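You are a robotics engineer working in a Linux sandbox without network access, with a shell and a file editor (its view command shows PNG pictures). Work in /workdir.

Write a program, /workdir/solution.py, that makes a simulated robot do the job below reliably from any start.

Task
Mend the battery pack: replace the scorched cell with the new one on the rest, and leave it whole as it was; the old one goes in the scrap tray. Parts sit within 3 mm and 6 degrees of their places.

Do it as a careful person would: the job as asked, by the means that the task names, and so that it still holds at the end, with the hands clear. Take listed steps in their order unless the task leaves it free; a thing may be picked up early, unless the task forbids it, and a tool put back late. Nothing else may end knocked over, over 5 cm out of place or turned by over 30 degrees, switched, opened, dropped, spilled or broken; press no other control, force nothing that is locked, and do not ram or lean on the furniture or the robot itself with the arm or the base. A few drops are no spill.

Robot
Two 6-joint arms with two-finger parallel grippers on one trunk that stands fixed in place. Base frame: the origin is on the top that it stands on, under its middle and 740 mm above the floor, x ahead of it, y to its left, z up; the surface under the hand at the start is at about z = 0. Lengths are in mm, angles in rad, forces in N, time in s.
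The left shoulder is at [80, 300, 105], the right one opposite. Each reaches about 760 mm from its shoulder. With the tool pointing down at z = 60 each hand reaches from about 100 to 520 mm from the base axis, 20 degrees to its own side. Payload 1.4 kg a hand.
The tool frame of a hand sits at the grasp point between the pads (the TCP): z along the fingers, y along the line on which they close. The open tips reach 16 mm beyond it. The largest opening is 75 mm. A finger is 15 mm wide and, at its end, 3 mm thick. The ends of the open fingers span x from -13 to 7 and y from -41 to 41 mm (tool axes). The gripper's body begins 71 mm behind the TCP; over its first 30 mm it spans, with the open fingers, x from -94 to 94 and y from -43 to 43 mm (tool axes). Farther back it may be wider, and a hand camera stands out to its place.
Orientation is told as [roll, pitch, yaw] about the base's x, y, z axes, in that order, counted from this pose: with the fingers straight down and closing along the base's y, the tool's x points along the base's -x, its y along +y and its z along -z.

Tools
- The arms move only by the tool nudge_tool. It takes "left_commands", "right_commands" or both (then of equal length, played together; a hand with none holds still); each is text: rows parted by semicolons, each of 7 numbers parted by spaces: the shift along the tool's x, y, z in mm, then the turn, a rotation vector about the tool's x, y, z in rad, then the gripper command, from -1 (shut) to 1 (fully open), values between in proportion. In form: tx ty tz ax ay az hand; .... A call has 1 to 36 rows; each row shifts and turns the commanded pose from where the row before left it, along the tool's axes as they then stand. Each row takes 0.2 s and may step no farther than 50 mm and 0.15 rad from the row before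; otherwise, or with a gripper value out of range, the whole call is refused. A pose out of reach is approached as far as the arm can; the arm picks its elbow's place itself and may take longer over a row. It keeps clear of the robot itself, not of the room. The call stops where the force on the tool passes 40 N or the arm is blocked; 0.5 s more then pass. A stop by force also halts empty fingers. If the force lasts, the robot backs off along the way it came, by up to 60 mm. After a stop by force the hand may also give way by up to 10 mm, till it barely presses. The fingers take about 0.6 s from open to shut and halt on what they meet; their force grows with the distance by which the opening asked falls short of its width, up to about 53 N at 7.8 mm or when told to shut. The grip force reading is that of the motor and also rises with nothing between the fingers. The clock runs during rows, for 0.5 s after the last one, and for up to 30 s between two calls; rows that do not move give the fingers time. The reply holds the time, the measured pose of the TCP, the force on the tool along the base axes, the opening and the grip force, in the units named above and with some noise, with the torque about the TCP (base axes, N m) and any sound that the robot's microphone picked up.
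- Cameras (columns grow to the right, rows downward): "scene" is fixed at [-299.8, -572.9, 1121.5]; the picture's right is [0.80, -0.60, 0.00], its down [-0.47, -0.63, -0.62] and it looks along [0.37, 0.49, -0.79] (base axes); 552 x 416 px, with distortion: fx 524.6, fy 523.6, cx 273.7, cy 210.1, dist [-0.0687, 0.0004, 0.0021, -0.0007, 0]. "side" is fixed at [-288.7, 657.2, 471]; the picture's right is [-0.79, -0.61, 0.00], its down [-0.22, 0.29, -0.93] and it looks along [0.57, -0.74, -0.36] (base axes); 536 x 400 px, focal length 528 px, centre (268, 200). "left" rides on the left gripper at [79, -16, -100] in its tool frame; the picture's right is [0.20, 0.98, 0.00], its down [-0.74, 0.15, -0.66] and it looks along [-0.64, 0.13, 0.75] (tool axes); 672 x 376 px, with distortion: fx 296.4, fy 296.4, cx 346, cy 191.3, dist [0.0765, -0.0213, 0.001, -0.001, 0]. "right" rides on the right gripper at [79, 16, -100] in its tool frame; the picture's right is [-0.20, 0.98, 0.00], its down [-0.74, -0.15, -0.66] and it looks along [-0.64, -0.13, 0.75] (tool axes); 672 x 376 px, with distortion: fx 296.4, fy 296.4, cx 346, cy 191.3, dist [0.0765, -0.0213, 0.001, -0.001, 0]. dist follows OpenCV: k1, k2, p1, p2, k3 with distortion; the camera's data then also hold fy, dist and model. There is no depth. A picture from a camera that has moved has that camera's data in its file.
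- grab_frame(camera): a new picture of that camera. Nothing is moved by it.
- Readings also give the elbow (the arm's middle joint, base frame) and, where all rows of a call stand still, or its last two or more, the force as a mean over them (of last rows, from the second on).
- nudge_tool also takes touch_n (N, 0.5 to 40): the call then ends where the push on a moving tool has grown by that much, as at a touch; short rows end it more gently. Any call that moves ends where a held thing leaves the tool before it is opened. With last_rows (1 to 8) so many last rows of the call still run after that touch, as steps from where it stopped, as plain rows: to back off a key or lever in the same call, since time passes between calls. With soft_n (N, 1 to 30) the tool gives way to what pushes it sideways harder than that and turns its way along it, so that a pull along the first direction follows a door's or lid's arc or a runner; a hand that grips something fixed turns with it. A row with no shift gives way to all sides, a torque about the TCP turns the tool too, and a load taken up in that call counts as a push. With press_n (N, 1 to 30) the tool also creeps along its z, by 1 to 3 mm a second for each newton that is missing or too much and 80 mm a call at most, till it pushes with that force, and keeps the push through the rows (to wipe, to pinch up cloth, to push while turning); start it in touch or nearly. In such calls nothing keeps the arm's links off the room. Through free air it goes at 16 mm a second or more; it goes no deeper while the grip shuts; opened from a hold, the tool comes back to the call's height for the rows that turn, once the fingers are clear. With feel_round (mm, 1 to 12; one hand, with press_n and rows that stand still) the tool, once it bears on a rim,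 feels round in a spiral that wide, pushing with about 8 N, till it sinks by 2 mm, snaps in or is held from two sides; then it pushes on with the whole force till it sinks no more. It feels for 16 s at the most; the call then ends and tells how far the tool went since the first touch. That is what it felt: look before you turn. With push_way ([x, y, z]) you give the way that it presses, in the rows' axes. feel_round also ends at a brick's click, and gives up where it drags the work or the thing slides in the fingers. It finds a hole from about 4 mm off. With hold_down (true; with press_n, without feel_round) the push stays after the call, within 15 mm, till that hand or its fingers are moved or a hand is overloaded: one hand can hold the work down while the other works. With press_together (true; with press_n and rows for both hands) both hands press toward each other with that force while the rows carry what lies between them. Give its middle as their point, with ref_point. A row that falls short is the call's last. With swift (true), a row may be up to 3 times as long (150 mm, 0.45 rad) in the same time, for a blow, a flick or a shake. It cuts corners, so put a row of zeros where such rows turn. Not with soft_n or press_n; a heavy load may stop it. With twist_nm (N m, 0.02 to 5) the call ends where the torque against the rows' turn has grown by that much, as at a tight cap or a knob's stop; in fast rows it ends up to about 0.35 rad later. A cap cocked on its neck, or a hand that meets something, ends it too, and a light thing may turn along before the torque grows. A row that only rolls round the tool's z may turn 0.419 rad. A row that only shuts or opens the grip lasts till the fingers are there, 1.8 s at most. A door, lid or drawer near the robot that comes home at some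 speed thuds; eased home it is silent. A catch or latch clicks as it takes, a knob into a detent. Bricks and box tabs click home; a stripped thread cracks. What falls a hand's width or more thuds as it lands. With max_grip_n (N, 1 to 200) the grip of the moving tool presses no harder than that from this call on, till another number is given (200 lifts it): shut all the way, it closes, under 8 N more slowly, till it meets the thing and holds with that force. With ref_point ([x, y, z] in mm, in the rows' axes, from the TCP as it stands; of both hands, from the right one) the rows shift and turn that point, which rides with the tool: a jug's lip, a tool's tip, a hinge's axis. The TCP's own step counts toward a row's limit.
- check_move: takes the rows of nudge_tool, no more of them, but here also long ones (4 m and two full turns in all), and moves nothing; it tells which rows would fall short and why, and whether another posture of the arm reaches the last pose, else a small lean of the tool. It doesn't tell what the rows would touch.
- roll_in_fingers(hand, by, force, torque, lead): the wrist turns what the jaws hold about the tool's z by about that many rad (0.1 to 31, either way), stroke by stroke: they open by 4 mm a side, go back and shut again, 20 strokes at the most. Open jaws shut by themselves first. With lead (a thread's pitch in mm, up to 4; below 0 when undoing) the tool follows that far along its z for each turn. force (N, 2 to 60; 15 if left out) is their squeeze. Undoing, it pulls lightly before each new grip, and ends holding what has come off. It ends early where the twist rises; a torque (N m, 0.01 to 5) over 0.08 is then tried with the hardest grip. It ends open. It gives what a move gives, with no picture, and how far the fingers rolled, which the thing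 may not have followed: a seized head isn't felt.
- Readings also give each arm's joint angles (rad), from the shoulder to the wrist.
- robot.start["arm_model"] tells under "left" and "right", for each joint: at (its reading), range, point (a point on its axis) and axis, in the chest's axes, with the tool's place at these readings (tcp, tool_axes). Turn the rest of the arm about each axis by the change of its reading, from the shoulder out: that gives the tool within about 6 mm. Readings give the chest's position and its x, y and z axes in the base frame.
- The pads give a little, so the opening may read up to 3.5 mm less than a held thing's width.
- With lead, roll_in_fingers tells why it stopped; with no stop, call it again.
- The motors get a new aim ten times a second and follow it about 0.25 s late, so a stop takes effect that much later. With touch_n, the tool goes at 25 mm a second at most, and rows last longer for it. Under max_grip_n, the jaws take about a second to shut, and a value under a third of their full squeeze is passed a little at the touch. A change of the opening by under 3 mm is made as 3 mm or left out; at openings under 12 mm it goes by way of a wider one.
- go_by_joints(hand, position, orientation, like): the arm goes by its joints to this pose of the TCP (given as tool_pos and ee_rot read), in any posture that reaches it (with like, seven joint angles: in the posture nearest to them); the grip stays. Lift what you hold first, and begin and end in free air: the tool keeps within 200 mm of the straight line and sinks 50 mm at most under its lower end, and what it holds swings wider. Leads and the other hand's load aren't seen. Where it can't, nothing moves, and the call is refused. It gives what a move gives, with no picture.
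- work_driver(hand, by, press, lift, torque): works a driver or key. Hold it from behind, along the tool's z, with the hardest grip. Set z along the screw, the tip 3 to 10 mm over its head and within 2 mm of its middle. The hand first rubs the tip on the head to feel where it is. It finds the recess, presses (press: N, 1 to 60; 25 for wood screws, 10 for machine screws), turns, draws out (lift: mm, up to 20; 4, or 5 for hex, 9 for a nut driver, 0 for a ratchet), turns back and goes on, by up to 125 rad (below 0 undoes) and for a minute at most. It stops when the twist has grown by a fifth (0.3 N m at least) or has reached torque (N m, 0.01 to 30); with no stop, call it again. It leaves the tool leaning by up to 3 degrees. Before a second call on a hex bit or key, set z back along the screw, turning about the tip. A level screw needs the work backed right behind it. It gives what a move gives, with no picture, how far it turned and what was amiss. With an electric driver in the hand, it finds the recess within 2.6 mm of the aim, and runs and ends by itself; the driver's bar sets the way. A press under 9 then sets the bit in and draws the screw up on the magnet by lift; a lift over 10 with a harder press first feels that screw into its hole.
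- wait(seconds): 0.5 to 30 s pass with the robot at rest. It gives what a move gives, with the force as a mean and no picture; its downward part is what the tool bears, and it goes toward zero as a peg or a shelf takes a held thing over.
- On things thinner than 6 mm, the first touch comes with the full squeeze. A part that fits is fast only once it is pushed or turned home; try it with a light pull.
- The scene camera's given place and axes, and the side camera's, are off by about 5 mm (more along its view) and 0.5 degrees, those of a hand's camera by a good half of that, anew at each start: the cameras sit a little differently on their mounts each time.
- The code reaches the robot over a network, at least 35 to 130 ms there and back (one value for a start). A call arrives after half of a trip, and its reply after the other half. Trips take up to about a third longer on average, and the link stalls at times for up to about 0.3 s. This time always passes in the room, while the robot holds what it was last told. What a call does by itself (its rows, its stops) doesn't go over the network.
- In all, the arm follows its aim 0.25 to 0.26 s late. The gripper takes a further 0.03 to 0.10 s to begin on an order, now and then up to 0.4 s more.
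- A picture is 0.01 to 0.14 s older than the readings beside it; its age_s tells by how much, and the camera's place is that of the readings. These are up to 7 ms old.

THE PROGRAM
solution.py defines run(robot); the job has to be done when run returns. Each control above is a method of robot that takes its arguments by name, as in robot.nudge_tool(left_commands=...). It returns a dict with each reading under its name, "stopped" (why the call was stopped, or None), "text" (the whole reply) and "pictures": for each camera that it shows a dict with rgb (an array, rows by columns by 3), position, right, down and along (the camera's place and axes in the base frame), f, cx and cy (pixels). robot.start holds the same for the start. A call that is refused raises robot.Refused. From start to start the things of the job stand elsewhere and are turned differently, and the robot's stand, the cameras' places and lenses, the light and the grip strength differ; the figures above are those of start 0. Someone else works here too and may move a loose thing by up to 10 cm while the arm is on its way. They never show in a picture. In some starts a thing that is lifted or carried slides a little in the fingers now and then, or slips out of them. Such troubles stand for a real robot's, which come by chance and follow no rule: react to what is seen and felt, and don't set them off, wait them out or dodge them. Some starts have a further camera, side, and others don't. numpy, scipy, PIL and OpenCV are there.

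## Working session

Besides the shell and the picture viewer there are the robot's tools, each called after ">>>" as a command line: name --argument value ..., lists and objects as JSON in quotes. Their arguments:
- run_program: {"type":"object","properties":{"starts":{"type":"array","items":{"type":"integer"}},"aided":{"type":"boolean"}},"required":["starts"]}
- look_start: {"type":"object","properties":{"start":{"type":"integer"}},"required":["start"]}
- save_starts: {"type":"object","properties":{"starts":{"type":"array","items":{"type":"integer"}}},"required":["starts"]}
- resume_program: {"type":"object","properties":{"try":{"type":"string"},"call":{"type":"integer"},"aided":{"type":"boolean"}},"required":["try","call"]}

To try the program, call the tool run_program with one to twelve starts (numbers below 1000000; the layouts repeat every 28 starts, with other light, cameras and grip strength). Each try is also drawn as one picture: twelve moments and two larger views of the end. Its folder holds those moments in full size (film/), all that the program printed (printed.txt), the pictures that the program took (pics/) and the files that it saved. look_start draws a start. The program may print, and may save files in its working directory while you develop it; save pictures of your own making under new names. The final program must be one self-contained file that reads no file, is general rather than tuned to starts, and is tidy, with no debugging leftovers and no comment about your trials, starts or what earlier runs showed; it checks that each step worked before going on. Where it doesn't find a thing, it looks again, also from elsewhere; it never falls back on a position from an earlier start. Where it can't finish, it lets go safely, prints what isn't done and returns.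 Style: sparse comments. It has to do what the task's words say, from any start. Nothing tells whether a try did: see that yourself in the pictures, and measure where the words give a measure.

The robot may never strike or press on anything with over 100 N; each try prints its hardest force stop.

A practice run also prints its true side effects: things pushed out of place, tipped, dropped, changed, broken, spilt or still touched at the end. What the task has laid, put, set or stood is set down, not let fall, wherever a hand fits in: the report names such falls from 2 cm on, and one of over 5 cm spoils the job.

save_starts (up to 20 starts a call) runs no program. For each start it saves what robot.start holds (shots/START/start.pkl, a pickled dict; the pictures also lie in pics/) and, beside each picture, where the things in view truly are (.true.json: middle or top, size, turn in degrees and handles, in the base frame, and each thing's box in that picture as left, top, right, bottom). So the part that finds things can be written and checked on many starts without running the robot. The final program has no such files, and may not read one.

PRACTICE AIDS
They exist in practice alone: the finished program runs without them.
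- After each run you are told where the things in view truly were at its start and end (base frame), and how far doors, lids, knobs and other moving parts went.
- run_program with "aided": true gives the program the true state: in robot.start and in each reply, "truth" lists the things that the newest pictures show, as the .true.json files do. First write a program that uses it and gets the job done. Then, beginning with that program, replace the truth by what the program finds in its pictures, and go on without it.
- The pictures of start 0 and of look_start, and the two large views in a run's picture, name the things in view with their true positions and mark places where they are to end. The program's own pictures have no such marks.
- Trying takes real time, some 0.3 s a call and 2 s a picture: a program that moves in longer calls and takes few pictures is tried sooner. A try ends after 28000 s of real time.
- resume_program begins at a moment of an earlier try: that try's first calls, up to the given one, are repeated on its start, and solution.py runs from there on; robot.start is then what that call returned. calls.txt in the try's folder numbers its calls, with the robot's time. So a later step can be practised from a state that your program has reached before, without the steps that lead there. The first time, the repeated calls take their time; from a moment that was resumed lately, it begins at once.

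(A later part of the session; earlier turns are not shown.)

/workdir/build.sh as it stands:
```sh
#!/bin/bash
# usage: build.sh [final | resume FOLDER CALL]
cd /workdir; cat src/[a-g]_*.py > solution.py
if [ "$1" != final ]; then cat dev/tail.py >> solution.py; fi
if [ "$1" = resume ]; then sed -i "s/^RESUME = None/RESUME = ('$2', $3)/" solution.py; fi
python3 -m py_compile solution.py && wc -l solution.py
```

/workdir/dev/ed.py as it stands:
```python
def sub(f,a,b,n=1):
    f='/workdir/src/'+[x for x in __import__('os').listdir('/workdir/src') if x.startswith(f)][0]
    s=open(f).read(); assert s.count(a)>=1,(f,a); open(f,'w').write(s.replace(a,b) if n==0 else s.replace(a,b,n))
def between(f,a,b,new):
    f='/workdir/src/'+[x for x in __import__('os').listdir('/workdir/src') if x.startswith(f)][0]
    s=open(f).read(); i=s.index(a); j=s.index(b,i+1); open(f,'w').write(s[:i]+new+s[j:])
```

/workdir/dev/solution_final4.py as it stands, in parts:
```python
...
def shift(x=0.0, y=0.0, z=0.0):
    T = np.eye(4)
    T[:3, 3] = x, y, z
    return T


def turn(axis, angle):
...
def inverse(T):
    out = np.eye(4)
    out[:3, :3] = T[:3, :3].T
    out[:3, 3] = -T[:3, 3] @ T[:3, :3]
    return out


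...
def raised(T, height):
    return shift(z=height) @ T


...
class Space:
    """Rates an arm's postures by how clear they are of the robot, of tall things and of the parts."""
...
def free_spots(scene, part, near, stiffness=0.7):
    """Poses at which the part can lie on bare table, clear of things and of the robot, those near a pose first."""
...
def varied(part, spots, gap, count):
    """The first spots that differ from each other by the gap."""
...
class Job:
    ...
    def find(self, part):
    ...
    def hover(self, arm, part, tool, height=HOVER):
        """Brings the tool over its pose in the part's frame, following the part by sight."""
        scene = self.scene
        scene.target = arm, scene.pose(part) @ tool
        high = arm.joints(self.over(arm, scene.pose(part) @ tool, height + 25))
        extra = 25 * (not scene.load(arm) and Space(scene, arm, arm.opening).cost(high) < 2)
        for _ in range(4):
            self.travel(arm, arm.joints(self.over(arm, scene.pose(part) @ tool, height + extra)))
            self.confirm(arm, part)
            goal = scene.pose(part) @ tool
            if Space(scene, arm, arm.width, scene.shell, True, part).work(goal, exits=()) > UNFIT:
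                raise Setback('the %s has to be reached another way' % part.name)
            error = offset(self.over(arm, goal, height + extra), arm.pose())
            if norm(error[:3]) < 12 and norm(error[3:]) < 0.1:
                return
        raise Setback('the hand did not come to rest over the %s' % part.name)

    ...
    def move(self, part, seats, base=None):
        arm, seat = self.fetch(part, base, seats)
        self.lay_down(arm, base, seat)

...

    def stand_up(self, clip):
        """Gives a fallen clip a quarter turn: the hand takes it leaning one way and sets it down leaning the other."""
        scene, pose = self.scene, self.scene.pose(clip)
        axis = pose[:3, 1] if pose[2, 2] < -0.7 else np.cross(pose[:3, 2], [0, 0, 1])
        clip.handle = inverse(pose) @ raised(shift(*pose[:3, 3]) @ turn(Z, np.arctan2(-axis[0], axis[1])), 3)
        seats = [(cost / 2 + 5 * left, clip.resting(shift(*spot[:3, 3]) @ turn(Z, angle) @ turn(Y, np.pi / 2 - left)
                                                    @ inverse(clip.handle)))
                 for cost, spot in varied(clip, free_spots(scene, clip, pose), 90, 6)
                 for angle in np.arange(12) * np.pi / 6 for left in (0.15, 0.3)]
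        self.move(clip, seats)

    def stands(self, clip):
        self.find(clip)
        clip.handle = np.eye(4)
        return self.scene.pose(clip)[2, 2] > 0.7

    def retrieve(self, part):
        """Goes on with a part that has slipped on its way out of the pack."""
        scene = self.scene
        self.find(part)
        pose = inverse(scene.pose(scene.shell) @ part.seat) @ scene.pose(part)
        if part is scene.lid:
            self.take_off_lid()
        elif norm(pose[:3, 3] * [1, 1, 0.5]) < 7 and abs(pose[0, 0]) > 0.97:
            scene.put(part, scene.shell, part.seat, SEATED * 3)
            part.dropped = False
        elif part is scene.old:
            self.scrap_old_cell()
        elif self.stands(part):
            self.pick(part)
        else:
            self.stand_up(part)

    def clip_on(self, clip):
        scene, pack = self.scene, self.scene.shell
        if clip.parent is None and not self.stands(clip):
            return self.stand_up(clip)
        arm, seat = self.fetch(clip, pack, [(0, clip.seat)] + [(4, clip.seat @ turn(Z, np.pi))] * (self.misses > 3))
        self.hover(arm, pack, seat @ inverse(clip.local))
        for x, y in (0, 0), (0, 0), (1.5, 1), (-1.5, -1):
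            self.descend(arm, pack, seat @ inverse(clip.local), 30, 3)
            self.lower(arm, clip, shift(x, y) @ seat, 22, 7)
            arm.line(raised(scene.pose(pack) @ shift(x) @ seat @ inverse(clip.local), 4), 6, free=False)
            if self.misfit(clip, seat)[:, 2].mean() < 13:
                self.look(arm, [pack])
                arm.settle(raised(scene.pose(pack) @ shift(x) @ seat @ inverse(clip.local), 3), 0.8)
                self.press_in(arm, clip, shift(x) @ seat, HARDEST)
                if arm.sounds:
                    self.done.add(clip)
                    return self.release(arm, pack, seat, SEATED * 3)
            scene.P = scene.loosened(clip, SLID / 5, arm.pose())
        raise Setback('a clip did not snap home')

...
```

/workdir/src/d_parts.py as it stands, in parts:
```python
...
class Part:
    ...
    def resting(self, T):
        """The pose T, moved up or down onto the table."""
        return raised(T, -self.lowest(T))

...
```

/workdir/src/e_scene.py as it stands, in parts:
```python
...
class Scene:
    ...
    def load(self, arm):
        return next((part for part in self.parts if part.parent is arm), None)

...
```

```bash
cd /workdir && cp -r src dev/src_bak8 && python3 - <<'E'
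exec(open('/workdir/dev/ed.py').read())
sub('g', """        extra = 25 * (not scene.load(arm) and Space(scene, arm, arm.opening).cost(high) < 2)
""", """        higher = self.misses % 2 == 1 or not scene.load(arm)
        extra = 25 * (higher and Space(scene, arm, arm.opening).cost(high) < 2)
""")
between('g', "    def stand_up(self, clip):", "    def retrieve(self, part):", '''    def stand_up(self, clip):
        """Gives a fallen clip a quarter turn: the hand takes it leaning one way and sets it down leaning the other."""
        scene, pose = self.scene, self.scene.pose(clip)
        if clip.parent is None:
            axis = pose[:3, 1] if pose[2, 2] < -0.7 else np.cross(pose[:3, 2], [0, 0, 1])
            clip.handle = inverse(pose) @ raised(shift(*pose[:3, 3]) @ turn(Z, np.arctan2(-axis[0], axis[1])), 3)
        seats = [(cost / 2 + risk, clip.resting(shift(*spot[:3, 3]) @ turn(Z, angle) @ turn(Y, np.pi / 2 - short)
                                                @ inverse(clip.handle)))
                 for cost, spot in varied(clip, free_spots(scene, clip, pose), 90, 6)
                 for angle in np.arange(12) * np.pi / 6 for short, risk in ((0.15, 0), (0.3, 2.5))]
        self.move(clip, seats)

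    def stands(self, clip):
        """Whether the clip is upright, or was so when the hand took it."""
        if clip.parent:
            return np.allclose(clip.handle, np.eye(4))
        self.find(clip)
        clip.handle = np.eye(4)
        return self.scene.pose(clip)[2, 2] > 0.7

''')
sub('g', "        if clip.parent is None and not self.stands(clip):", "        if not self.stands(clip):")
E
grep -n "opening" src/b_arm.py; sed -n 1,239p src/b_arm.py
```

```text
36:        self.width = self.opening = robot.start[name + '_gripper_width']
95:        poses, grip = [forward(self.side, q) for q in stops], np.clip(self.opening / 37.5 - 1, -1, 1)
132:    def grip(self, opening):
133:        self.opening, self.held_width, self.weight = opening, 0, 0
135:        self.held_width = self.width if opening == 0 else 0
144:        if self.width < self.opening - 2:
# ---------------------------------------------------------------- moving a soft arm

STIFFNESS = np.array([80, 80, 80, 10, 10, 10]) * 1e3
FRICTION = np.array([7, 22, 19, 18, 20, 13]) * 1e-3
BACKLASH = np.array([2.7, 0.5, 0.0, 1.0, 2.0, 2.0]) * 1e-3
# An arm's calibration: joint offsets, posture-bound joint errors, backlash, base pose, camera mount.
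OFFSETS, DRIFT, SLACK, BASE, MOUNT = (slice(i, i + 6) for i in range(0, 30, 6))
CALIBRATION_SPREAD = np.r_[[0.02] * 3, [0.06] * 3, np.array([1.2, 1.5, 1.5, 4, 3, 2]) * 1e-3, [8e-4] * 6,
                           [5] * 3, [0.012] * 3, [2, 2, 3], [0.006] * 3]
FINGER = np.array([(-3, 1.5, 9, 7), (-5, 3, -5, 11), (-8, 6, -22, 15), (-12, 10, -45, 21), (-38, 6, -50, 17),
                   (-15, 12, -65, 24), (-66, 8, -68, 19)])
PALM = np.array([(-20, 18, -85, 30), (-20, -18, -85, 30), (-62, 16, -89, 30), (-62, -16, -89, 30),
                 (-42, 0, -125, 36), (-40, 0, -157, 36), (79, -16, -112, 26), (30, -8, -115, 15),
                 (-83, 0, -76, 14)] + [(x, y, -76, 14) for x in (-83, -46, -8) for y in (-31, 31)])
LIMBS = np.array([(5, 0, 50, 48), (-5, 0, 22, 52), (195, 0, 60, 38), (145, 0, 60, 38), (95, 0, 60, 38),
                  (45, 0, 50, 42), (0, 0, 0, 48), (0, 0, 195, 42), (0, 0, 130, 42), (0, 0, 65, 42)])
SPHERE_FRAMES = [6] * (2 * len(FINGER) + len(PALM)) + [4, 3, 2, 2, 2, 2, 2, 1, 1, 1]
# The robot counts an arm as blocked that lags much farther behind its aim than this.
LONGEST_LAG, WIDEST_LAG = 104, np.repeat([0.172, 0.33], 3)
JOINT_SETS = [list(s) for n in range(1, 7) for s in itertools.combinations(range(6), n)]


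def read_pose(reply, name):
    roll, pitch, yaw = reply[name + '_ee_rot']
    return shift(*reply[name + '_tool_pos']) @ turn(Z, yaw) @ turn(Y, pitch) @ turn(X, roll) @ DOWN


class Arm:
    def __init__(self, robot, name, side):
        self.robot, self.name, self.side = robot, name, side
        self.calibration = np.zeros(30)
        self.lead = np.array([FRICTION, -FRICTION])
        self.gap = np.zeros(6)
        self.q = self.aim = self.read_joints(robot.start)
        self.other, self.in_step = None, False
        self.width = self.opening = robot.start[name + '_gripper_width']
        self.sounds, self.gain = '', np.ones(3)
        self.held_width = self.weight = self.force = 0
        picture = robot.start['pictures'][name]
        u, _, v = np.linalg.svd(np.array([picture[k] for k in ('right', 'down', 'along')]).T)
        camera = shift(*picture['position'])
        camera[:3, :3] = u @ v
        self.mount = inverse(forward(side, self.q)) @ camera

    def read_joints(self, reply):
        r, s = reply[self.name + '_joint angles'], self.side
        q = np.array([-s * r[0], r[1], r[3] - np.pi / 2, r[4], s * (r[5] - np.pi / 2), -s * r[6]])
        T = forward(s, q)
        weights = np.repeat([1 / 0.15, 1 / 0.001], 3)
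        error = (offset(T, read_pose(reply, self.name)).reshape(2, 3) @ T[:3, :3].T).ravel() * weights
        J = jacobian(s, q) * weights[:, None]
        return q + np.linalg.solve(J.T @ J + np.eye(6) / 0.0006 ** 2, J.T @ error)

    def refresh(self, reply):
        q = self.read_joints(reply)
        self.gap = np.clip(self.gap + (q - self.q) / BACKLASH.max(), -1, 1)
        self.q, self.width = q, reply[self.name + '_gripper_width']
        self.sounds += str(reply.get('heard') or '')

    def bias(self, gap=None, change=0):
        c = self.calibration + change
        return c[OFFSETS] + c[DRIFT] - (BACKLASH + c[SLACK]) * (self.gap if gap is None else gap)

    def pose(self, q=None, gap=None, change=0):
        """Where the tool truly is at the joint readings q."""
        base = twist((self.calibration + change)[BASE])
        return base @ forward(self.side, (self.q if q is None else q) + self.bias(gap, change))

    def spheres(self, q=None, width=None):
        """Centres and radii that cover the arm: where it truly is, and where the robot takes it to be."""
        q = self.q if q is None else q
        frames = np.array([twist(self.calibration[BASE]) @ chain(self.side, q + self.bias()), chain(self.side, q)])
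        finger = FINGER + [0, (self.width if width is None else width) / 2, 0, 0]
        balls = np.vstack([finger, finger * [1, -1, 1, 1], PALM * [1, self.side, 1, 1], LIMBS])
        spheres = (frames[:, SPHERE_FRAMES] @ (balls * [1, 1, 1, 0] + [0, 0, 0, 1])[..., None])[..., 0]
        spheres[..., 3] = balls[:, 3]
        return spheres

    def joints(self, T):
        """The joint readings that put the tool at T, or None."""
        q = backward(self.side, inverse(twist(self.calibration[BASE])) @ T)
        return None if q is None or joint_room(q - self.bias()) < 0 else q - self.bias()

    def send(self, aims, still=1):
        """Commands joint aims as rows, and keeps account of the commanded pose that they add up to."""
        stops = [self.aim]
        for aim in np.clip(np.reshape(aims, (-1, 6)), LOWER, UPPER):
            step = offset(forward(self.side, stops[-1]), forward(self.side, aim))
            stops += list(np.linspace(stops[-1], aim, int(max(norm(step[:3]) / 42, norm(step[3:]) / 0.13)) + 2)[1:])
        stops += stops[-1:] * still
        for i in range(0, len(stops) - 1, 36):
            self.command(stops[i:i + 37])

    def command(self, stops):
        poses, grip = [forward(self.side, q) for q in stops], np.clip(self.opening / 37.5 - 1, -1, 1)
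        rows = [offset(a, b) for a, b in zip(poses, poses[1:])]
        text = '; '.join(' '.join('%.5f' % v for v in (*row, grip)) for row in rows)
        try:
            reply = self.robot.nudge_tool(**{self.name + '_commands': text})
        except self.robot.Refused:
            self.in_step = False
            raise Setback('the %s arm refused a move' % self.name) from None
        self.refresh(reply)
        self.other.refresh(reply)
        self.aim, lost = stops[-1], self.emptied()
        for arm in self, self.other:
            if reply['stopped'] or lost:
                arm.in_step = False
            if reply['stopped']:
                arm.aim, arm.force = arm.q, 0
        if lost and not reply['stopped']:
            self.aim, self.force = self.q + self.leading(0), 0
        if lost or reply['stopped']:
            raise Setback('the %s hand %s' % (self.name, 'lost its load' if lost else 'was held up'))
        if short := re.search(r'out of reach.*?row (\d+).*?short by ([\d.]+) mm', reply['text']):
            row = min(int(short[1]), len(rows))
            missing = min(1, float(short[2]) / (norm(rows[row - 1][:3]) + 0.1))
            self.aim, self.in_step = stops[row] + (stops[row - 1] - stops[row]) * missing, False
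            raise Shortfall('the %s arm came too near the rest of the robot' % self.name)

    def reset_aim(self):
        """Makes the robot's commanded pose known again; needs free air."""
        T = forward(self.side, np.clip(self.q, LOWER, UPPER))
        angles = Rotation.from_matrix((T @ DOWN)[:3, :3]).as_euler('xyz')
        try:
            self.refresh(self.robot.go_by_joints(hand=self.name, position=T[:3, 3].tolist(),
                                                 orientation=angles.tolist()))
            self.aim, self.in_step = backward(self.side, T), True
        except self.robot.Refused:
            pass

    def grip(self, opening):
        self.opening, self.held_width, self.weight = opening, 0, 0
        self.send([], still=4)
        self.held_width = self.width if opening == 0 else 0

    def emptied(self):
        return self.width < self.held_width - 5

    def let_go(self):
        """Opens the fingers, but not so far that they wedge themselves between walls."""
        width = self.width
        self.grip(min(width + 14, 75))
        if self.width < self.opening - 2:
            self.grip((width + self.width) / 2 + 0.7)

    def leading(self, way):
        """How far the aim has to lead each joint to move it up, down or, at way 0, not at all."""
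        return self.lead.mean(0) + way * (self.lead[0] - self.lead[1]) / 2 + self.give(self.q, self.weight)

    def give(self, q, force):
        return jacobian(self.side, q)[2] * force / STIFFNESS

    def learn_lead(self, way, extra=0):
        seen = np.clip((self.aim - self.q - self.give(self.q, self.weight) + extra) * way, 0, 2.5 * FRICTION) * way
        for j in np.flatnonzero(way * self.in_step):
            self.lead[int(way[j] < 0), j] += 0.35 * (seen[j] - self.lead[int(way[j] < 0), j])

    def follow(self, path, pace=30, free=True):
        """Runs through joint waypoints at about `pace` mm a row."""
        path = np.array([self.q] + list(path))
        poses = [forward(self.side, q) for q in path]
        steps = np.array([offset(a, b) for a, b in zip(poses, poses[1:])])
        along = np.r_[0, np.cumsum(np.maximum(norm(steps[:, :3]), 280 * norm(steps[:, 3:])) + 1e-6)]
        count = np.arange(int(along[-1] / pace) + 3) + 1
        speed = np.minimum(1, np.minimum(count / 2.5, count[::-1] / 4))
        marks = np.cumsum(speed) / speed.sum() * along[-1]
        stops = np.array([np.interp(marks, along, joint) for joint in path.T]).T
        rates = np.diff(stops, axis=0, prepend=[self.q])
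        ways = np.clip(rates / (0.08 * abs(rates).max(1, keepdims=True) + 1e-4), -1, 1)
        self.force = 0
        self.send(stops + self.leading(ways))
        way = np.trunc(ways[-1])
        self.gap = np.where(way != 0, way, self.gap)
        if free and along[-1] > 10:
            self.learn_lead(way)

    def line(self, goal, pace=20, free=True):
        start = self.pose()
        step = offset(start, goal)
        path = [self.joints(start @ twist(step * t)) for t in np.linspace(0, 1, int(norm(step[:3]) / 8) + 2)[1:]]
        if any(q is None for q in path):
            raise Setback('a pose is out of reach')
        self.follow(path, pace, free)

    def settle(self, goal, tolerance, points=((0, 0, 0),), tries=5):
        """Trims single joints till the given tool points are in place; the others rest on their friction."""
        def error():
            T = self.pose()
            spin = T[:3, :3] @ offset(T, goal)[3:]
            return (apply(goal, points) - apply(T, points)) * [1, 1, 0.4], spin * 25

        for _ in range(tries):
            gaps, spin = error()
            if max(norm(gaps).max(), norm(spin)) < tolerance:
                return True
            blocks = [jacobian(self.side, self.q + self.bias(), p) for p in points]
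            J = np.vstack([b[:3] * [[1], [1], [0.4]] for b in blocks] + [blocks[0][3:] * 25])
            wanted = np.r_[gaps.ravel(), spin]
            options = []
            for chosen in JOINT_SETS:
                step = np.zeros(6)
                step[chosen] = np.linalg.lstsq(J[:, chosen], wanted, rcond=None)[0]
                noise = np.sum((J[:, chosen] * 0.0007) ** 2) + np.sum((J * step * 0.12) ** 2)
                options.append((np.sum((wanted - J @ step) ** 2) + noise, step))
            step = min(options, key=lambda option: option[0])[1]
            way, before = np.sign(step), self.q
            step += abs(way) * (way - self.gap) * (BACKLASH + self.calibration[SLACK])
            self.send([self.q + step + self.leading(way) - way * 0.001])
            self.learn_lead(way, way * 0.002 * (way * (self.q - before) < 0.0007))
        gaps, spin = error()
        return max(norm(gaps).max(), norm(spin)) < tolerance

    def dip(self, depth, rows=3):
        """Goes down by the shoulder alone, which is more repeatable than a move of all joints."""
        way = np.eye(6)[1]
        step = way * depth / -jacobian(self.side, self.q)[2, 1]
        self.send([self.q + self.leading(way) + step * t for t in np.linspace(0, 1, rows + 1)])

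    def pushing(self, q, force):
        """The aim at which the tool, held up at q, pushes upward with that force, and the share that can be had."""
        give = self.give(q, force)
        lead = self.leading(0) + give + 0.5 * FRICTION * np.clip(give / 0.02, -1, 1)
        lag = norm(apply(forward(self.side, q + lead) - forward(self.side, q), [0, 0, -60]))
        room = np.minimum(np.where(lead > 0, UPPER - q, q - LOWER).clip(0) + 0.03, WIDEST_LAG)
        share = 1 / max(1, lag / LONGEST_LAG, (abs(lead) / room).max())
        return q + share * lead, share

    def push(self, force, q=None, rows=3):
        """Pushes as hard as asked, or else as hard as the robot allows."""
        aim, self.force = self.pushing(self.q if q is None else q, force)[0], force
        with contextlib.suppress(Shortfall):
            self.send(np.linspace(self.aim, aim, rows + 1)[1:])

    def ease_off(self):
        if self.force:
            self.send(np.linspace(self.aim, self.q + self.leading(0), 4)[1:])
            self.force = 0
```

```bash
cd /workdir && ./build.sh && awk 'length>120' src/*.py | wc -l
```

```text
2084 solution.py
0
```

>>> run_program --starts '[3007,3014,3021]' --aided true

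```text
start 3007: the program ran to its end; ended at 584 s after 296 calls; force stops 0; side effects: none; picture: runs/054_start3007/film.png
truly, at the start (base frame, mm): battery shell middle [415.0, 174.0, 8.0], turned -66.0 degrees; cell middle [189.0, 244.0, 9.0], turned 92.0 degrees; battery lid middle [409.0, 172.0, 15.0], turned -66.0 degrees; lid clip middle [366.0, 266.0, 15.0], turned -66.0 degrees; lid clip middle [452.0, 77.0, 15.0], turned -66.0 degrees; scrap tray top [454.0, -89.0, 4.0], turned -103.0 degrees; rest middle [370.0, 460.0, 7.0], turned -90.0 degrees; leaflet middle [629.0, 238.0, 133.0], turned -90.0 degrees; scrap tray middle [454.0, -89.0, 14.0], turned -103.0 degrees
truly, at the end (base frame, mm): battery shell middle [414.0, 173.0, 8.0], turned -66.0 degrees; cell middle [422.0, 139.0, 12.0], turned -66.0 degrees; battery lid middle [409.0, 170.0, 15.0], turned -66.0 degrees; lid clip middle [366.0, 265.0, 15.0], turned -66.0 degrees; lid clip middle [451.0, 75.0, 15.0], turned -66.0 degrees; scorched cell middle [459.0, -88.0, 13.0], turned -73.0 degrees; scrap tray top [456.0, -88.0, 4.0], turned -103.0 degrees
The pack is mended.

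start 3014: the program ran to its end; ended at 567 s after 296 calls; force stops 0; side effects: none; picture: runs/054_start3014/film.png
truly, at the start (base frame, mm): battery shell middle [332.0, -132.0, 8.0], turned -143.0 degrees; cell middle [426.0, 155.0, 9.0], turned -25.0 degrees; battery lid middle [328.0, -127.0, 15.0], turned -143.0 degrees; lid clip middle [411.0, -64.0, 15.0], turned -143.0 degrees; lid clip middle [245.0, -189.0, 15.0], turned -143.0 degrees; scrap tray top [353.0, -374.0, 4.0], turned 31.0 degrees; orange keycap middle [331.0, 322.0, 12.0], turned -90.0 degrees; thumb nut middle [390.0, 380.0, 12.0], turned 0.0 degrees; switch plate middle [450.0, 380.0, 16.0], turned -90.0 degrees; keycap board middle [365.0, 380.0, 7.0], turned -90.0 degrees; scrap tray middle [353.0, -374.0, 14.0], turned 31.0 degrees; purple keycap middle [331.0, 380.0, 12.0], turned -90.0 degrees; red keycap middle [273.0, 322.0, 12.0], turned -90.0 degrees; blue keycap middle [273.0, 380.0, 12.0], turned -90.0 degrees; green keycap middle [331.0, 438.0, 12.0], turned -90.0 degrees; yellow keycap middle [273.0, 438.0, 12.0], turned -90.0 degrees
truly, at the end (base frame, mm): battery shell middle [330.0, -130.0, 8.0], turned -143.0 degrees; battery lid middle [326.0, -124.0, 15.0], turned -143.0 degrees; lid clip middle [409.0, -62.0, 15.0], turned -143.0 degrees; lid clip middle [244.0, -188.0, 15.0], turned -143.0 degrees; scorched cell middle [352.0, -374.0, 13.0], turned -120.0 degrees; scrap tray top [353.0, -374.0, 4.0], turned 31.0 degrees; red keycap middle [273.0, 322.0, 12.0], turned -90.0 degrees; blue keycap middle [273.0, 380.0, 12.0], turned -90.0 degrees; orange keycap middle [331.0, 322.0, 12.0], turned -90.0 degrees
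The pack is mended.

start 3021: the program ran to its end; ended at 650 s after 345 calls; force stops 0; side effects: none; picture: runs/054_start3021/film.png
truly, at the start (base frame, mm): battery shell middle [199.0, -76.0, 8.0], turned -52.0 degrees; cell middle [288.0, 212.0, 9.0], turned 111.0 degrees; battery lid middle [194.0, -80.0, 15.0], turned -52.0 degrees; lid clip middle [130.0, 2.0, 15.0], turned -52.0 degrees; lid clip middle [259.0, -161.0, 15.0], turned -52.0 degrees; scrap tray top [397.0, -297.0, 4.0], turned -80.0 degrees; scrap tray middle [397.0, -297.0, 14.0], turned -80.0 degrees; rest middle [370.0, 160.0, 7.0], turned -90.0 degrees; orange keycap middle [331.0, 422.0, 12.0], turned -90.0 degrees; red keycap middle [273.0, 422.0, 12.0], turned -90.0 degrees; thumb nut middle [390.0, 480.0, 12.0], turned 0.0 degrees; switch plate middle [450.0, 480.0, 16.0], turned -90.0 degrees; keycap board middle [365.0, 480.0, 7.0], turned -90.0 degrees; purple keycap middle [331.0, 480.0, 12.0], turned -90.0 degrees; blue keycap middle [273.0, 480.0, 12.0], turned -90.0 degrees; green keycap middle [331.0, 538.0, 12.0], turned -90.0 degrees
truly, at the end (base frame, mm): battery shell middle [198.0, -76.0, 8.0], turned -52.0 degrees; cell middle [214.0, -107.0, 12.0], turned -52.0 degrees; battery lid middle [192.0, -80.0, 15.0], turned -52.0 degrees; lid clip middle [128.0, 2.0, 15.0], turned -51.0 degrees; lid clip middle [257.0, -162.0, 15.0], turned -51.0 degrees; scorched cell middle [396.0, -299.0, 13.0], turned 131.0 degrees; scrap tray top [397.0, -297.0, 4.0], turned -80.0 degrees; red keycap middle [273.0, 422.0, 12.0], turned -90.0 degrees
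Could not put on a clip this time: the clip has to be reached another way.
Could not put on a clip this time: the clip has to be reached another way.
The pack is mended.
```

```bash
cd /workdir && ./build.sh final && awk 'length>120' solution.py | wc -l && cp solution.py dev/solution_final5.py && grep -n "open(\|truth\|pickle\|print(" solution.py; cat dev/check.py
```

```text
1946 solution.py
0
1919:            print('Could not %s this time: %s.' % (task, setback))
1942:        print('Not done: %s, and all that follows.' % step[0] if step else 'The pack is mended.')
import sys,numpy as np
# per line: start | shell x y yaw | lid x y z yaw | clip | clip | cell | scorched x y | tray x y yaw
for l in sys.stdin:
    if not l.strip(): continue
    p=[[float(v) for v in f.split()] for f in l.split('|')]; sx,sy,sa=p[1]
    def rel(q,o=(sx,sy),a=sa): c,s=np.cos(np.radians(a)),np.sin(np.radians(a)); dx,dy=q[0]-o[0],q[1]-o[1]; return np.array([dx*c+dy*s,-dx*s+dy*c])
    out=[]
    for q,xs,z in zip(p[2:6],([0],[-104,104],[-104,104],[-103.5,-34.5,34.5,103.5]),(15,15,15,12)):
        r=rel(q); out.append('%.1f mm %.0f deg'%(min(np.linalg.norm([r[0]-x,r[1]+6.6,q[2]-z]) for x in xs),abs((q[3]-sa+180)%360-180)))
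    print(int(p[0][0]),'lid, clips, cell:',out,'scrap in tray at',rel(p[6],p[7][:2],p[7][2]).round())
```

>>> run_program --starts '[3024,3025,3026,3027,3028,3029,3030,3031,3032,3033,3034,3035]'

```text
start 3024: the program ran to its end; ended at 589 s after 288 calls; force stops 0; side effects: none; picture: runs/055_start3024/film.png
truly, at the start (base frame, mm): battery shell middle [135.0, 2.0, 8.0], turned -81.0 degrees; cell middle [338.0, 193.0, 9.0], turned 94.0 degrees; battery lid middle [128.0, 0.0, 15.0], turned -81.0 degrees; lid clip middle [112.0, 103.0, 15.0], turned -81.0 degrees; lid clip middle [145.0, -102.0, 15.0], turned -81.0 degrees; scrap tray top [300.0, -164.0, 4.0], turned -54.0 degrees; rest middle [270.0, 260.0, 7.0], turned -90.0 degrees; scrap tray middle [300.0, -164.0, 14.0], turned -54.0 degrees; orange keycap middle [231.0, 522.0, 12.0], turned -90.0 degrees; switch plate middle [350.0, 580.0, 16.0], turned -90.0 degrees; leaflet middle [517.0, 4.0, 133.0], turned -93.0 degrees; thumb nut middle [290.0, 580.0, 12.0], turned 0.0 degrees; keycap board middle [265.0, 580.0, 7.0], turned -90.0 degrees; red keycap middle [173.0, 522.0, 12.0], turned -90.0 degrees; purple keycap middle [231.0, 580.0, 12.0], turned -90.0 degrees; blue keycap middle [173.0, 580.0, 12.0], turned -90.0 degrees
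truly, at the end (base frame, mm): battery shell middle [133.0, 4.0, 8.0], turned -81.0 degrees; cell middle [132.0, -31.0, 12.0], turned -81.0 degrees; battery lid middle [127.0, 2.0, 15.0], turned -81.0 degrees; lid clip middle [110.0, 105.0, 15.0], turned -81.0 degrees; lid clip middle [144.0, -100.0, 15.0], turned -80.0 degrees; scrap tray top [300.0, -164.0, 4.0], turned -54.0 degrees; scrap tray middle [300.0, -164.0, 14.0], turned -54.0 degrees; rest middle [270.0, 260.0, 7.0], turned -90.0 degrees
Could not put on a clip this time: the pack is not where it was.
The pack is mended.

start 3025: the program ran to its end; ended at 594 s after 299 calls; force stops 0; side effects: none; picture: runs/055_start3025/film.png
truly, at the start (base frame, mm): battery shell middle [221.0, -15.0, 8.0], turned -35.0 degrees; cell middle [72.0, 129.0, 9.0], turned 25.0 degrees; battery lid middle [217.0, -20.0, 15.0], turned -35.0 degrees; lid clip middle [132.0, 39.0, 15.0], turned -35.0 degrees; lid clip middle [303.0, -79.0, 15.0], turned -35.0 degrees; scrap tray top [286.0, -288.0, 4.0], turned -125.0 degrees; scrap tray middle [286.0, -288.0, 14.0], turned -125.0 degrees; rest middle [270.0, 260.0, 7.0], turned -90.0 degrees; leaflet middle [523.0, -34.0, 133.0], turned -89.0 degrees; orange keycap middle [231.0, 522.0, 12.0], turned -90.0 degrees; switch plate middle [350.0, 580.0, 16.0], turned -90.0 degrees; thumb nut middle [290.0, 580.0, 12.0], turned 0.0 degrees; keycap board middle [265.0, 580.0, 7.0], turned -90.0 degrees; red keycap middle [173.0, 522.0, 12.0], turned -90.0 degrees; purple keycap middle [231.0, 580.0, 12.0], turned -90.0 degrees; blue keycap middle [173.0, 580.0, 12.0], turned -90.0 degrees
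truly, at the end (base frame, mm): battery shell middle [223.0, -13.0, 8.0], turned -35.0 degrees; cell middle [247.0, -38.0, 12.0], turned -35.0 degrees; battery lid middle [219.0, -18.0, 15.0], turned -35.0 degrees; lid clip middle [134.0, 41.0, 15.0], turned -35.0 degrees; lid clip middle [305.0, -78.0, 15.0], turned -35.0 degrees; scorched cell middle [286.0, -290.0, 13.0], turned -125.0 degrees; scrap tray top [286.0, -288.0, 4.0], turned -125.0 degrees; rest middle [270.0, 260.0, 7.0], turned -90.0 degrees
Could not put on a clip this time: a pose is out of reach.
The pack is mended.

start 3026: the program ran to its end; ended at 577 s after 287 calls; force stops 0; side effects: none; picture: runs/055_start3026/film.png
truly, at the start (base frame, mm): battery shell middle [368.0, -134.0, 8.0], turned -58.0 degrees; cell middle [323.0, 219.0, 9.0], turned 2.0 degrees; battery lid middle [362.0, -137.0, 15.0], turned -58.0 degrees; lid clip middle [308.0, -48.0, 15.0], turned -58.0 degrees; lid clip middle [417.0, -226.0, 15.0], turned -58.0 degrees; scrap tray top [391.0, -379.0, 4.0], turned -93.0 degrees; scrap tray middle [391.0, -379.0, 14.0], turned -93.0 degrees; switch plate middle [400.0, 430.0, 16.0], turned -90.0 degrees; orange keycap middle [281.0, 372.0, 12.0], turned -90.0 degrees; thumb nut middle [340.0, 430.0, 12.0], turned 0.0 degrees; keycap board middle [315.0, 430.0, 7.0], turned -90.0 degrees; purple keycap middle [281.0, 430.0, 12.0], turned -90.0 degrees; red keycap middle [223.0, 372.0, 12.0], turned -90.0 degrees; leaflet middle [592.0, -139.0, 133.0], turned -89.0 degrees; blue keycap middle [223.0, 430.0, 12.0], turned -90.0 degrees; green keycap middle [281.0, 488.0, 12.0], turned -90.0 degrees
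truly, at the end (base frame, mm): battery shell middle [366.0, -132.0, 8.0], turned -58.0 degrees; battery lid middle [361.0, -136.0, 15.0], turned -58.0 degrees; lid clip middle [306.0, -47.0, 15.0], turned -58.0 degrees; lid clip middle [416.0, -223.0, 15.0], turned -58.0 degrees; scrap tray top [391.0, -379.0, 4.0], turned -93.0 degrees; red keycap middle [223.0, 372.0, 12.0], turned -90.0 degrees; orange keycap middle [281.0, 372.0, 12.0], turned -90.0 degrees; blue keycap middle [223.0, 430.0, 12.0], turned -90.0 degrees; purple keycap middle [281.0, 430.0, 12.0], turned -90.0 degrees
The pack is mended.

start 3027: the program ran to its end; ended at 663 s after 250 calls; force stops 0; side effects: none; picture: runs/055_start3027/film.png
truly, at the start (base frame, mm): battery shell middle [251.0, -122.0, 8.0], turned -3.0 degrees; cell middle [179.0, 66.0, 9.0], turned -69.0 degrees; battery lid middle [250.0, -128.0, 15.0], turned -3.0 degrees; lid clip middle [146.0, -122.0, 15.0], turned -3.0 degrees; lid clip middle [354.0, -134.0, 15.0], turned -3.0 degrees; scrap tray top [494.0, -271.0, 4.0], turned -65.0 degrees; scrap tray middle [494.0, -271.0, 14.0], turned -65.0 degrees; leaflet middle [483.0, 53.0, 133.0], turned -44.0 degrees; rest middle [78.0, 92.0, 7.0], turned -45.0 degrees
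truly, at the end (base frame, mm): battery shell middle [265.0, -89.0, 8.0], turned 91.0 degrees; cell middle [273.0, -192.0, 12.0], turned 91.0 degrees; cell middle [272.0, -123.0, 12.0], turned 91.0 degrees; cell middle [179.0, 66.0, 9.0], turned -69.0 degrees; cell middle [270.0, 15.0, 12.0], turned 91.0 degrees; battery lid middle [352.0, -224.0, 9.0], turned 91.0 degrees; lid clip middle [275.0, -326.0, 13.0], turned 91.0 degrees; lid clip middle [213.0, 250.0, 13.0], turned 91.0 degrees; scorched cell middle [271.0, -54.0, 12.0], turned 91.0 degrees; scrap tray top [494.0, -271.0, 4.0], turned -65.0 degrees
Could not find the scorched cell this time: the scorched cell was not made out.
Could not find the scorched cell this time: the scorched cell was not made out.
Could not find the scorched cell this time: the scorched cell was not made out.
Could not find the scorched cell this time: the scorched cell was not made out.
Could not find the scorched cell this time: the scorched cell was not made out.
Could not find the scorched cell this time: the scorched cell was not made out.
Could not find the scorched cell this time: the scorched cell was not made out.
Could not find the scorched cell this time: the scorched cell was not made out.
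Could not find the scorched cell this time: the scorched cell was not made out.
Could not find the scorched cell this time: the scorched cell was not made out.
Not done: find the scorched cell, and all that follows.

start 3028: the program ran to its end; ended at 617 s after 308 calls; force stops 0; side effects: none; picture: runs/055_start3028/film.png
truly, at the start (base frame, mm): battery shell middle [304.0, -145.0, 8.0], turned -73.0 degrees; cell middle [433.0, 94.0, 9.0], turned 151.0 degrees; battery lid middle [298.0, -147.0, 15.0], turned -73.0 degrees; lid clip middle [267.0, -48.0, 15.0], turned -73.0 degrees; lid clip middle [329.0, -246.0, 15.0], turned -73.0 degrees; scrap tray top [333.0, -389.0, 4.0], turned 152.0 degrees; orange keycap middle [331.0, 322.0, 12.0], turned -90.0 degrees; thumb nut middle [390.0, 380.0, 12.0], turned 0.0 degrees; switch plate middle [450.0, 380.0, 16.0], turned -90.0 degrees; keycap board middle [365.0, 380.0, 7.0], turned -90.0 degrees; purple keycap middle [331.0, 380.0, 12.0], turned -90.0 degrees; scrap tray middle [333.0, -389.0, 14.0], turned 152.0 degrees; red keycap middle [273.0, 322.0, 12.0], turned -90.0 degrees; leaflet middle [586.0, -301.0, 133.0], turned -102.0 degrees; blue keycap middle [273.0, 380.0, 12.0], turned -90.0 degrees; green keycap middle [331.0, 438.0, 12.0], turned -90.0 degrees
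truly, at the end (base frame, mm): battery shell middle [302.0, -143.0, 8.0], turned -72.0 degrees; cell middle [306.0, -178.0, 12.0], turned -72.0 degrees; battery lid middle [295.0, -144.0, 15.0], turned -72.0 degrees; lid clip middle [264.0, -46.0, 15.0], turned -72.0 degrees; lid clip middle [327.0, -244.0, 15.0], turned -73.0 degrees; scorched cell middle [330.0, -391.0, 13.0], turned -120.0 degrees; scrap tray top [333.0, -389.0, 4.0], turned 152.0 degrees; red keycap middle [273.0, 322.0, 12.0], turned -90.0 degrees; blue keycap middle [273.0, 380.0, 12.0], turned -90.0 degrees; orange keycap middle [331.0, 322.0, 12.0], turned -90.0 degrees; purple keycap middle [331.0, 380.0, 12.0], turned -90.0 degrees; scrap tray middle [333.0, -389.0, 14.0], turned 152.0 degrees; yellow keycap middle [273.0, 438.0, 12.0], turned -90.0 degrees
The pack is mended.

start 3029: the program ran to its end; ended at 667 s after 373 calls; force stops 0; side effects: none; picture: runs/055_start3029/film.png
truly, at the start (base frame, mm): battery shell middle [377.0, 227.0, 8.0], turned -178.0 degrees; cell middle [561.0, 416.0, 9.0], turned -73.0 degrees; battery lid middle [377.0, 233.0, 15.0], turned -178.0 degrees; lid clip middle [481.0, 236.0, 15.0], turned -178.0 degrees; lid clip middle [273.0, 230.0, 15.0], turned -178.0 degrees; scrap tray top [218.0, 37.0, 4.0], turned -98.0 degrees; rest middle [516.0, 346.0, 7.0], turned -135.0 degrees; leaflet middle [509.0, 11.0, 133.0], turned -133.0 degrees; scrap tray middle [218.0, 37.0, 14.0], turned -98.0 degrees; orange keycap middle [674.0, 559.0, 12.0], turned -135.0 degrees; red keycap middle [633.0, 600.0, 12.0], turned -135.0 degrees
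truly, at the end (base frame, mm): battery shell middle [376.0, 227.0, 8.0], turned -178.0 degrees; cell middle [341.0, 232.0, 12.0], turned -178.0 degrees; battery lid middle [377.0, 234.0, 15.0], turned -178.0 degrees; lid clip middle [480.0, 237.0, 15.0], turned 1.0 degrees; lid clip middle [272.0, 230.0, 15.0], turned -179.0 degrees; scorched cell middle [222.0, 35.0, 13.0], turned 52.0 degrees; scrap tray top [218.0, 37.0, 4.0], turned -98.0 degrees
Could not put the clip aside this time: the right hand lost its load.
Could not put on a clip this time: the hand did not come to rest over the clip.
Could not put on a clip this time: the fingers did not get round the clip.
Could not put on a clip this time: the right hand was held up.
Could not put on a clip this time: the fingers did not get round the clip.
The pack is mended.

start 3030: the program ran to its end; ended at 601 s after 286 calls; force stops 0; side effects: none; picture: runs/055_start3030/film.png
truly, at the start (base frame, mm): battery shell middle [250.0, -195.0, 8.0], turned -87.0 degrees; cell middle [236.0, 154.0, 9.0], turned -81.0 degrees; battery lid middle [243.0, -195.0, 15.0], turned -87.0 degrees; lid clip middle [237.0, -91.0, 15.0], turned -87.0 degrees; lid clip middle [249.0, -299.0, 15.0], turned -87.0 degrees; scrap tray top [369.0, -66.0, 4.0], turned 4.0 degrees; rest middle [320.0, 210.0, 7.0], turned -90.0 degrees; scrap tray middle [369.0, -66.0, 14.0], turned 4.0 degrees; switch plate middle [400.0, 530.0, 16.0], turned -90.0 degrees; keycap board middle [315.0, 530.0, 7.0], turned -90.0 degrees; leaflet middle [591.0, -34.0, 133.0], turned -89.0 degrees
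truly, at the end (base frame, mm): battery shell middle [247.0, -194.0, 8.0], turned -86.0 degrees; cell middle [243.0, -229.0, 12.0], turned -86.0 degrees; battery lid middle [241.0, -194.0, 15.0], turned -86.0 degrees; lid clip middle [233.0, -91.0, 15.0], turned -86.0 degrees; lid clip middle [248.0, -298.0, 15.0], turned -86.0 degrees; scrap tray top [369.0, -65.0, 4.0], turned 4.0 degrees
The pack is mended.

start 3031: the program ran to its end; ended at 736 s after 388 calls; force stops 0; side effects: none; picture: runs/055_start3031/film.png
truly, at the start (base frame, mm): battery shell middle [374.0, 198.0, 8.0], turned -173.0 degrees; cell middle [617.0, 374.0, 9.0], turned -77.0 degrees; battery lid middle [374.0, 204.0, 15.0], turned -173.0 degrees; lid clip middle [477.0, 216.0, 15.0], turned -173.0 degrees; lid clip middle [270.0, 192.0, 15.0], turned -173.0 degrees; scrap tray top [152.0, 39.0, 4.0], turned 167.0 degrees; rest middle [516.0, 346.0, 7.0], turned -135.0 degrees; leaflet middle [533.0, -3.0, 133.0], turned -138.0 degrees; scrap tray middle [152.0, 39.0, 14.0], turned 167.0 degrees; orange keycap middle [674.0, 559.0, 12.0], turned -135.0 degrees; red keycap middle [633.0, 600.0, 12.0], turned -135.0 degrees
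truly, at the end (base frame, mm): battery shell middle [373.0, 197.0, 8.0], turned -174.0 degrees; cell middle [337.0, 201.0, 12.0], turned -174.0 degrees; battery lid middle [372.0, 204.0, 15.0], turned -174.0 degrees; lid clip middle [475.0, 215.0, 15.0], turned -174.0 degrees; lid clip middle [269.0, 193.0, 15.0], turned -174.0 degrees; scorched cell middle [151.0, 42.0, 13.0], turned 17.0 degrees; scrap tray top [151.0, 39.0, 4.0], turned 167.0 degrees
Could not take out the scorched cell this time: the pack is not where it was.
Could not take out the scorched cell this time: the pack is not where it was.
Could not take out the scorched cell this time: the fingers missed the scorched cell.
Could not put on a clip this time: a clip did not snap home.
The pack is mended.

start 3032: the program ran to its end; ended at 575 s after 301 calls; force stops 0; side effects: none; picture: runs/055_start3032/film.png
truly, at the start (base frame, mm): battery shell middle [467.0, 37.0, 8.0], turned -89.0 degrees; cell middle [435.0, 239.0, 9.0], turned 60.0 degrees; battery lid middle [460.0, 37.0, 15.0], turned -89.0 degrees; lid clip middle [459.0, 141.0, 15.0], turned -89.0 degrees; lid clip middle [462.0, -67.0, 15.0], turned -89.0 degrees; scrap tray top [357.0, -220.0, 4.0], turned 33.0 degrees; scrap tray middle [357.0, -220.0, 14.0], turned 33.0 degrees; rest middle [370.0, 160.0, 7.0], turned -90.0 degrees; orange keycap middle [331.0, 422.0, 12.0], turned -90.0 degrees; red keycap middle [273.0, 422.0, 12.0], turned -90.0 degrees; thumb nut middle [390.0, 480.0, 12.0], turned 0.0 degrees; switch plate middle [450.0, 480.0, 16.0], turned -90.0 degrees; keycap board middle [365.0, 480.0, 7.0], turned -90.0 degrees; purple keycap middle [331.0, 480.0, 12.0], turned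 -90.0 degrees; blue keycap middle [273.0, 480.0, 12.0], turned -90.0 degrees; green keycap middle [331.0, 538.0, 12.0], turned -90.0 degrees
truly, at the end (base frame, mm): battery shell middle [467.0, 37.0, 8.0], turned -89.0 degrees; cell middle [460.0, 3.0, 12.0], turned -89.0 degrees; battery lid middle [460.0, 36.0, 15.0], turned -89.0 degrees; lid clip middle [459.0, 141.0, 15.0], turned -89.0 degrees; lid clip middle [462.0, -67.0, 15.0], turned -89.0 degrees; scorched cell middle [357.0, -221.0, 13.0], turned -117.0 degrees; scrap tray top [357.0, -220.0, 4.0], turned 33.0 degrees; scrap tray middle [357.0, -220.0, 14.0], turned 33.0 degrees
The pack is mended.

start 3033: the program ran to its end; ended at 349 s after 158 calls; force stops 0; side effects: pack clip0 is still touched; picture: runs/055_start3033/film.png
truly, at the start (base frame, mm): battery shell middle [358.0, -49.0, 8.0], turned -47.0 degrees; cell middle [166.0, -139.0, 9.0], turned -74.0 degrees; battery lid middle [353.0, -54.0, 15.0], turned -47.0 degrees; lid clip middle [283.0, 23.0, 15.0], turned -47.0 degrees; lid clip middle [424.0, -130.0, 15.0], turned -47.0 degrees; scrap tray top [278.0, -229.0, 4.0], turned -83.0 degrees; scrap tray middle [278.0, -229.0, 14.0], turned -83.0 degrees; leaflet middle [499.0, 37.0, 133.0], turned -46.0 degrees; rest middle [78.0, 92.0, 7.0], turned -45.0 degrees; switch plate middle [-92.0, 375.0, 16.0], turned -45.0 degrees
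truly, at the end (base frame, mm): battery shell middle [297.0, -28.0, 8.0], turned -45.0 degrees; cell middle [166.0, -139.0, 9.0], turned -74.0 degrees; battery lid middle [292.0, -32.0, 15.0], turned -45.0 degrees; lid clip middle [198.0, 362.0, 64.0], turned 13.0 degrees; lid clip middle [366.0, -106.0, 15.0], turned -45.0 degrees; scrap tray top [278.0, -229.0, 4.0], turned -83.0 degrees; switch plate middle [-92.0, 375.0, 16.0], turned -45.0 degrees; rest middle [78.0, 92.0, 7.0], turned -45.0 degrees; thumb nut middle [-134.0, 332.0, 12.0], turned 45.0 degrees; keycap board middle [-152.0, 315.0, 7.0], turned -45.0 degrees; orange keycap middle [-135.0, 250.0, 12.0], turned -45.0 degrees; purple keycap middle [-176.0, 291.0, 12.0], turned -45.0 degrees; red keycap middle [-176.0, 209.0, 12.0], turned -45.0 degrees; scrap tray middle [278.0, -229.0, 14.0], turned -83.0 degrees; green keycap middle [-217.0, 332.0, 12.0], turned -45.0 degrees; blue keycap middle [-217.0, 250.0, 12.0], turned -45.0 degrees
Could not put the clip aside this time: something lies under the clip.
Could not put the clip aside this time: something lies under the clip.
Could not put the clip aside this time: something lies under the clip.
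Could not put the clip aside this time: something lies under the clip.
Could not put the clip aside this time: something lies under the clip.
Could not put the clip aside this time: something lies under the clip.
Could not put the clip aside this time: something lies under the clip.
Could not put the clip aside this time: the left hand was held up.
Could not put the clip aside this time: something lies under the clip.
Could not put the clip aside this time: the left hand was held up.
Could not set the clip down this time: the left hand was held up.
Could not set the clip down this time: the left hand was held up.
Could not set the clip down this time: the left hand was held up.
Could not set the clip down this time: the left hand was held up.
Could not set the clip down this time: the left arm came too near the rest of the robot.
Not done: put the clip aside, and all that follows.

start 3034: the program ran to its end; ended at 655 s after 337 calls; force stops 0; side effects: none; picture: runs/055_start3034/film.png
truly, at the start (base frame, mm): battery shell middle [308.0, -137.0, 8.0], turned -119.0 degrees; cell middle [324.0, 131.0, 9.0], turned -133.0 degrees; battery lid middle [302.0, -134.0, 15.0], turned -119.0 degrees; lid clip middle [352.0, -43.0, 15.0], turned -119.0 degrees; lid clip middle [252.0, -225.0, 15.0], turned -119.0 degrees; scrap tray top [325.0, -386.0, 4.0], turned -90.0 degrees; scrap tray middle [325.0, -386.0, 14.0], turned -90.0 degrees; orange keycap middle [331.0, 422.0, 12.0], turned -90.0 degrees; red keycap middle [273.0, 422.0, 12.0], turned -90.0 degrees; thumb nut middle [390.0, 480.0, 12.0], turned 0.0 degrees; switch plate middle [450.0, 480.0, 16.0], turned -90.0 degrees; keycap board middle [365.0, 480.0, 7.0], turned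 -90.0 degrees; purple keycap middle [331.0, 480.0, 12.0], turned -90.0 degrees; leaflet middle [584.0, -147.0, 133.0], turned -81.0 degrees; rest middle [226.0, 154.0, 7.0], turned -124.0 degrees; blue keycap middle [273.0, 480.0, 12.0], turned -90.0 degrees
truly, at the end (base frame, mm): battery shell middle [307.0, -134.0, 8.0], turned -119.0 degrees; cell middle [285.0, -161.0, 12.0], turned -119.0 degrees; battery lid middle [302.0, -130.0, 15.0], turned -119.0 degrees; lid clip middle [351.0, -39.0, 15.0], turned -118.0 degrees; lid clip middle [252.0, -222.0, 15.0], turned -118.0 degrees; scorched cell middle [323.0, -389.0, 13.0], turned -90.0 degrees; scrap tray top [325.0, -386.0, 4.0], turned -90.0 degrees; red keycap middle [273.0, 422.0, 12.0], turned -90.0 degrees
Could not put in the new cell this time: the new cell is not home.
The pack is mended.

start 3035: the program ran to its end; ended at 581 s after 282 calls; force stops 0; side effects: none; picture: runs/055_start3035/film.png
truly, at the start (base frame, mm): battery shell middle [415.0, 174.0, 8.0], turned -66.0 degrees; cell middle [189.0, 244.0, 9.0], turned 92.0 degrees; battery lid middle [409.0, 172.0, 15.0], turned -66.0 degrees; lid clip middle [366.0, 266.0, 15.0], turned -66.0 degrees; lid clip middle [452.0, 77.0, 15.0], turned -66.0 degrees; scrap tray top [454.0, -89.0, 4.0], turned -103.0 degrees; rest middle [370.0, 460.0, 7.0], turned -90.0 degrees; leaflet middle [629.0, 238.0, 133.0], turned -90.0 degrees; scrap tray middle [454.0, -89.0, 14.0], turned -103.0 degrees; orange keycap middle [331.0, 722.0, 12.0], turned -90.0 degrees
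truly, at the end (base frame, mm): battery shell middle [415.0, 174.0, 8.0], turned -66.0 degrees; cell middle [422.0, 140.0, 12.0], turned -66.0 degrees; battery lid middle [409.0, 171.0, 15.0], turned -66.0 degrees; lid clip middle [366.0, 267.0, 15.0], turned -66.0 degrees; lid clip middle [451.0, 77.0, 15.0], turned -66.0 degrees; scorched cell middle [460.0, -88.0, 13.0], turned -73.0 degrees; scrap tray top [456.0, -88.0, 4.0], turned -103.0 degrees
The pack is mended.
```

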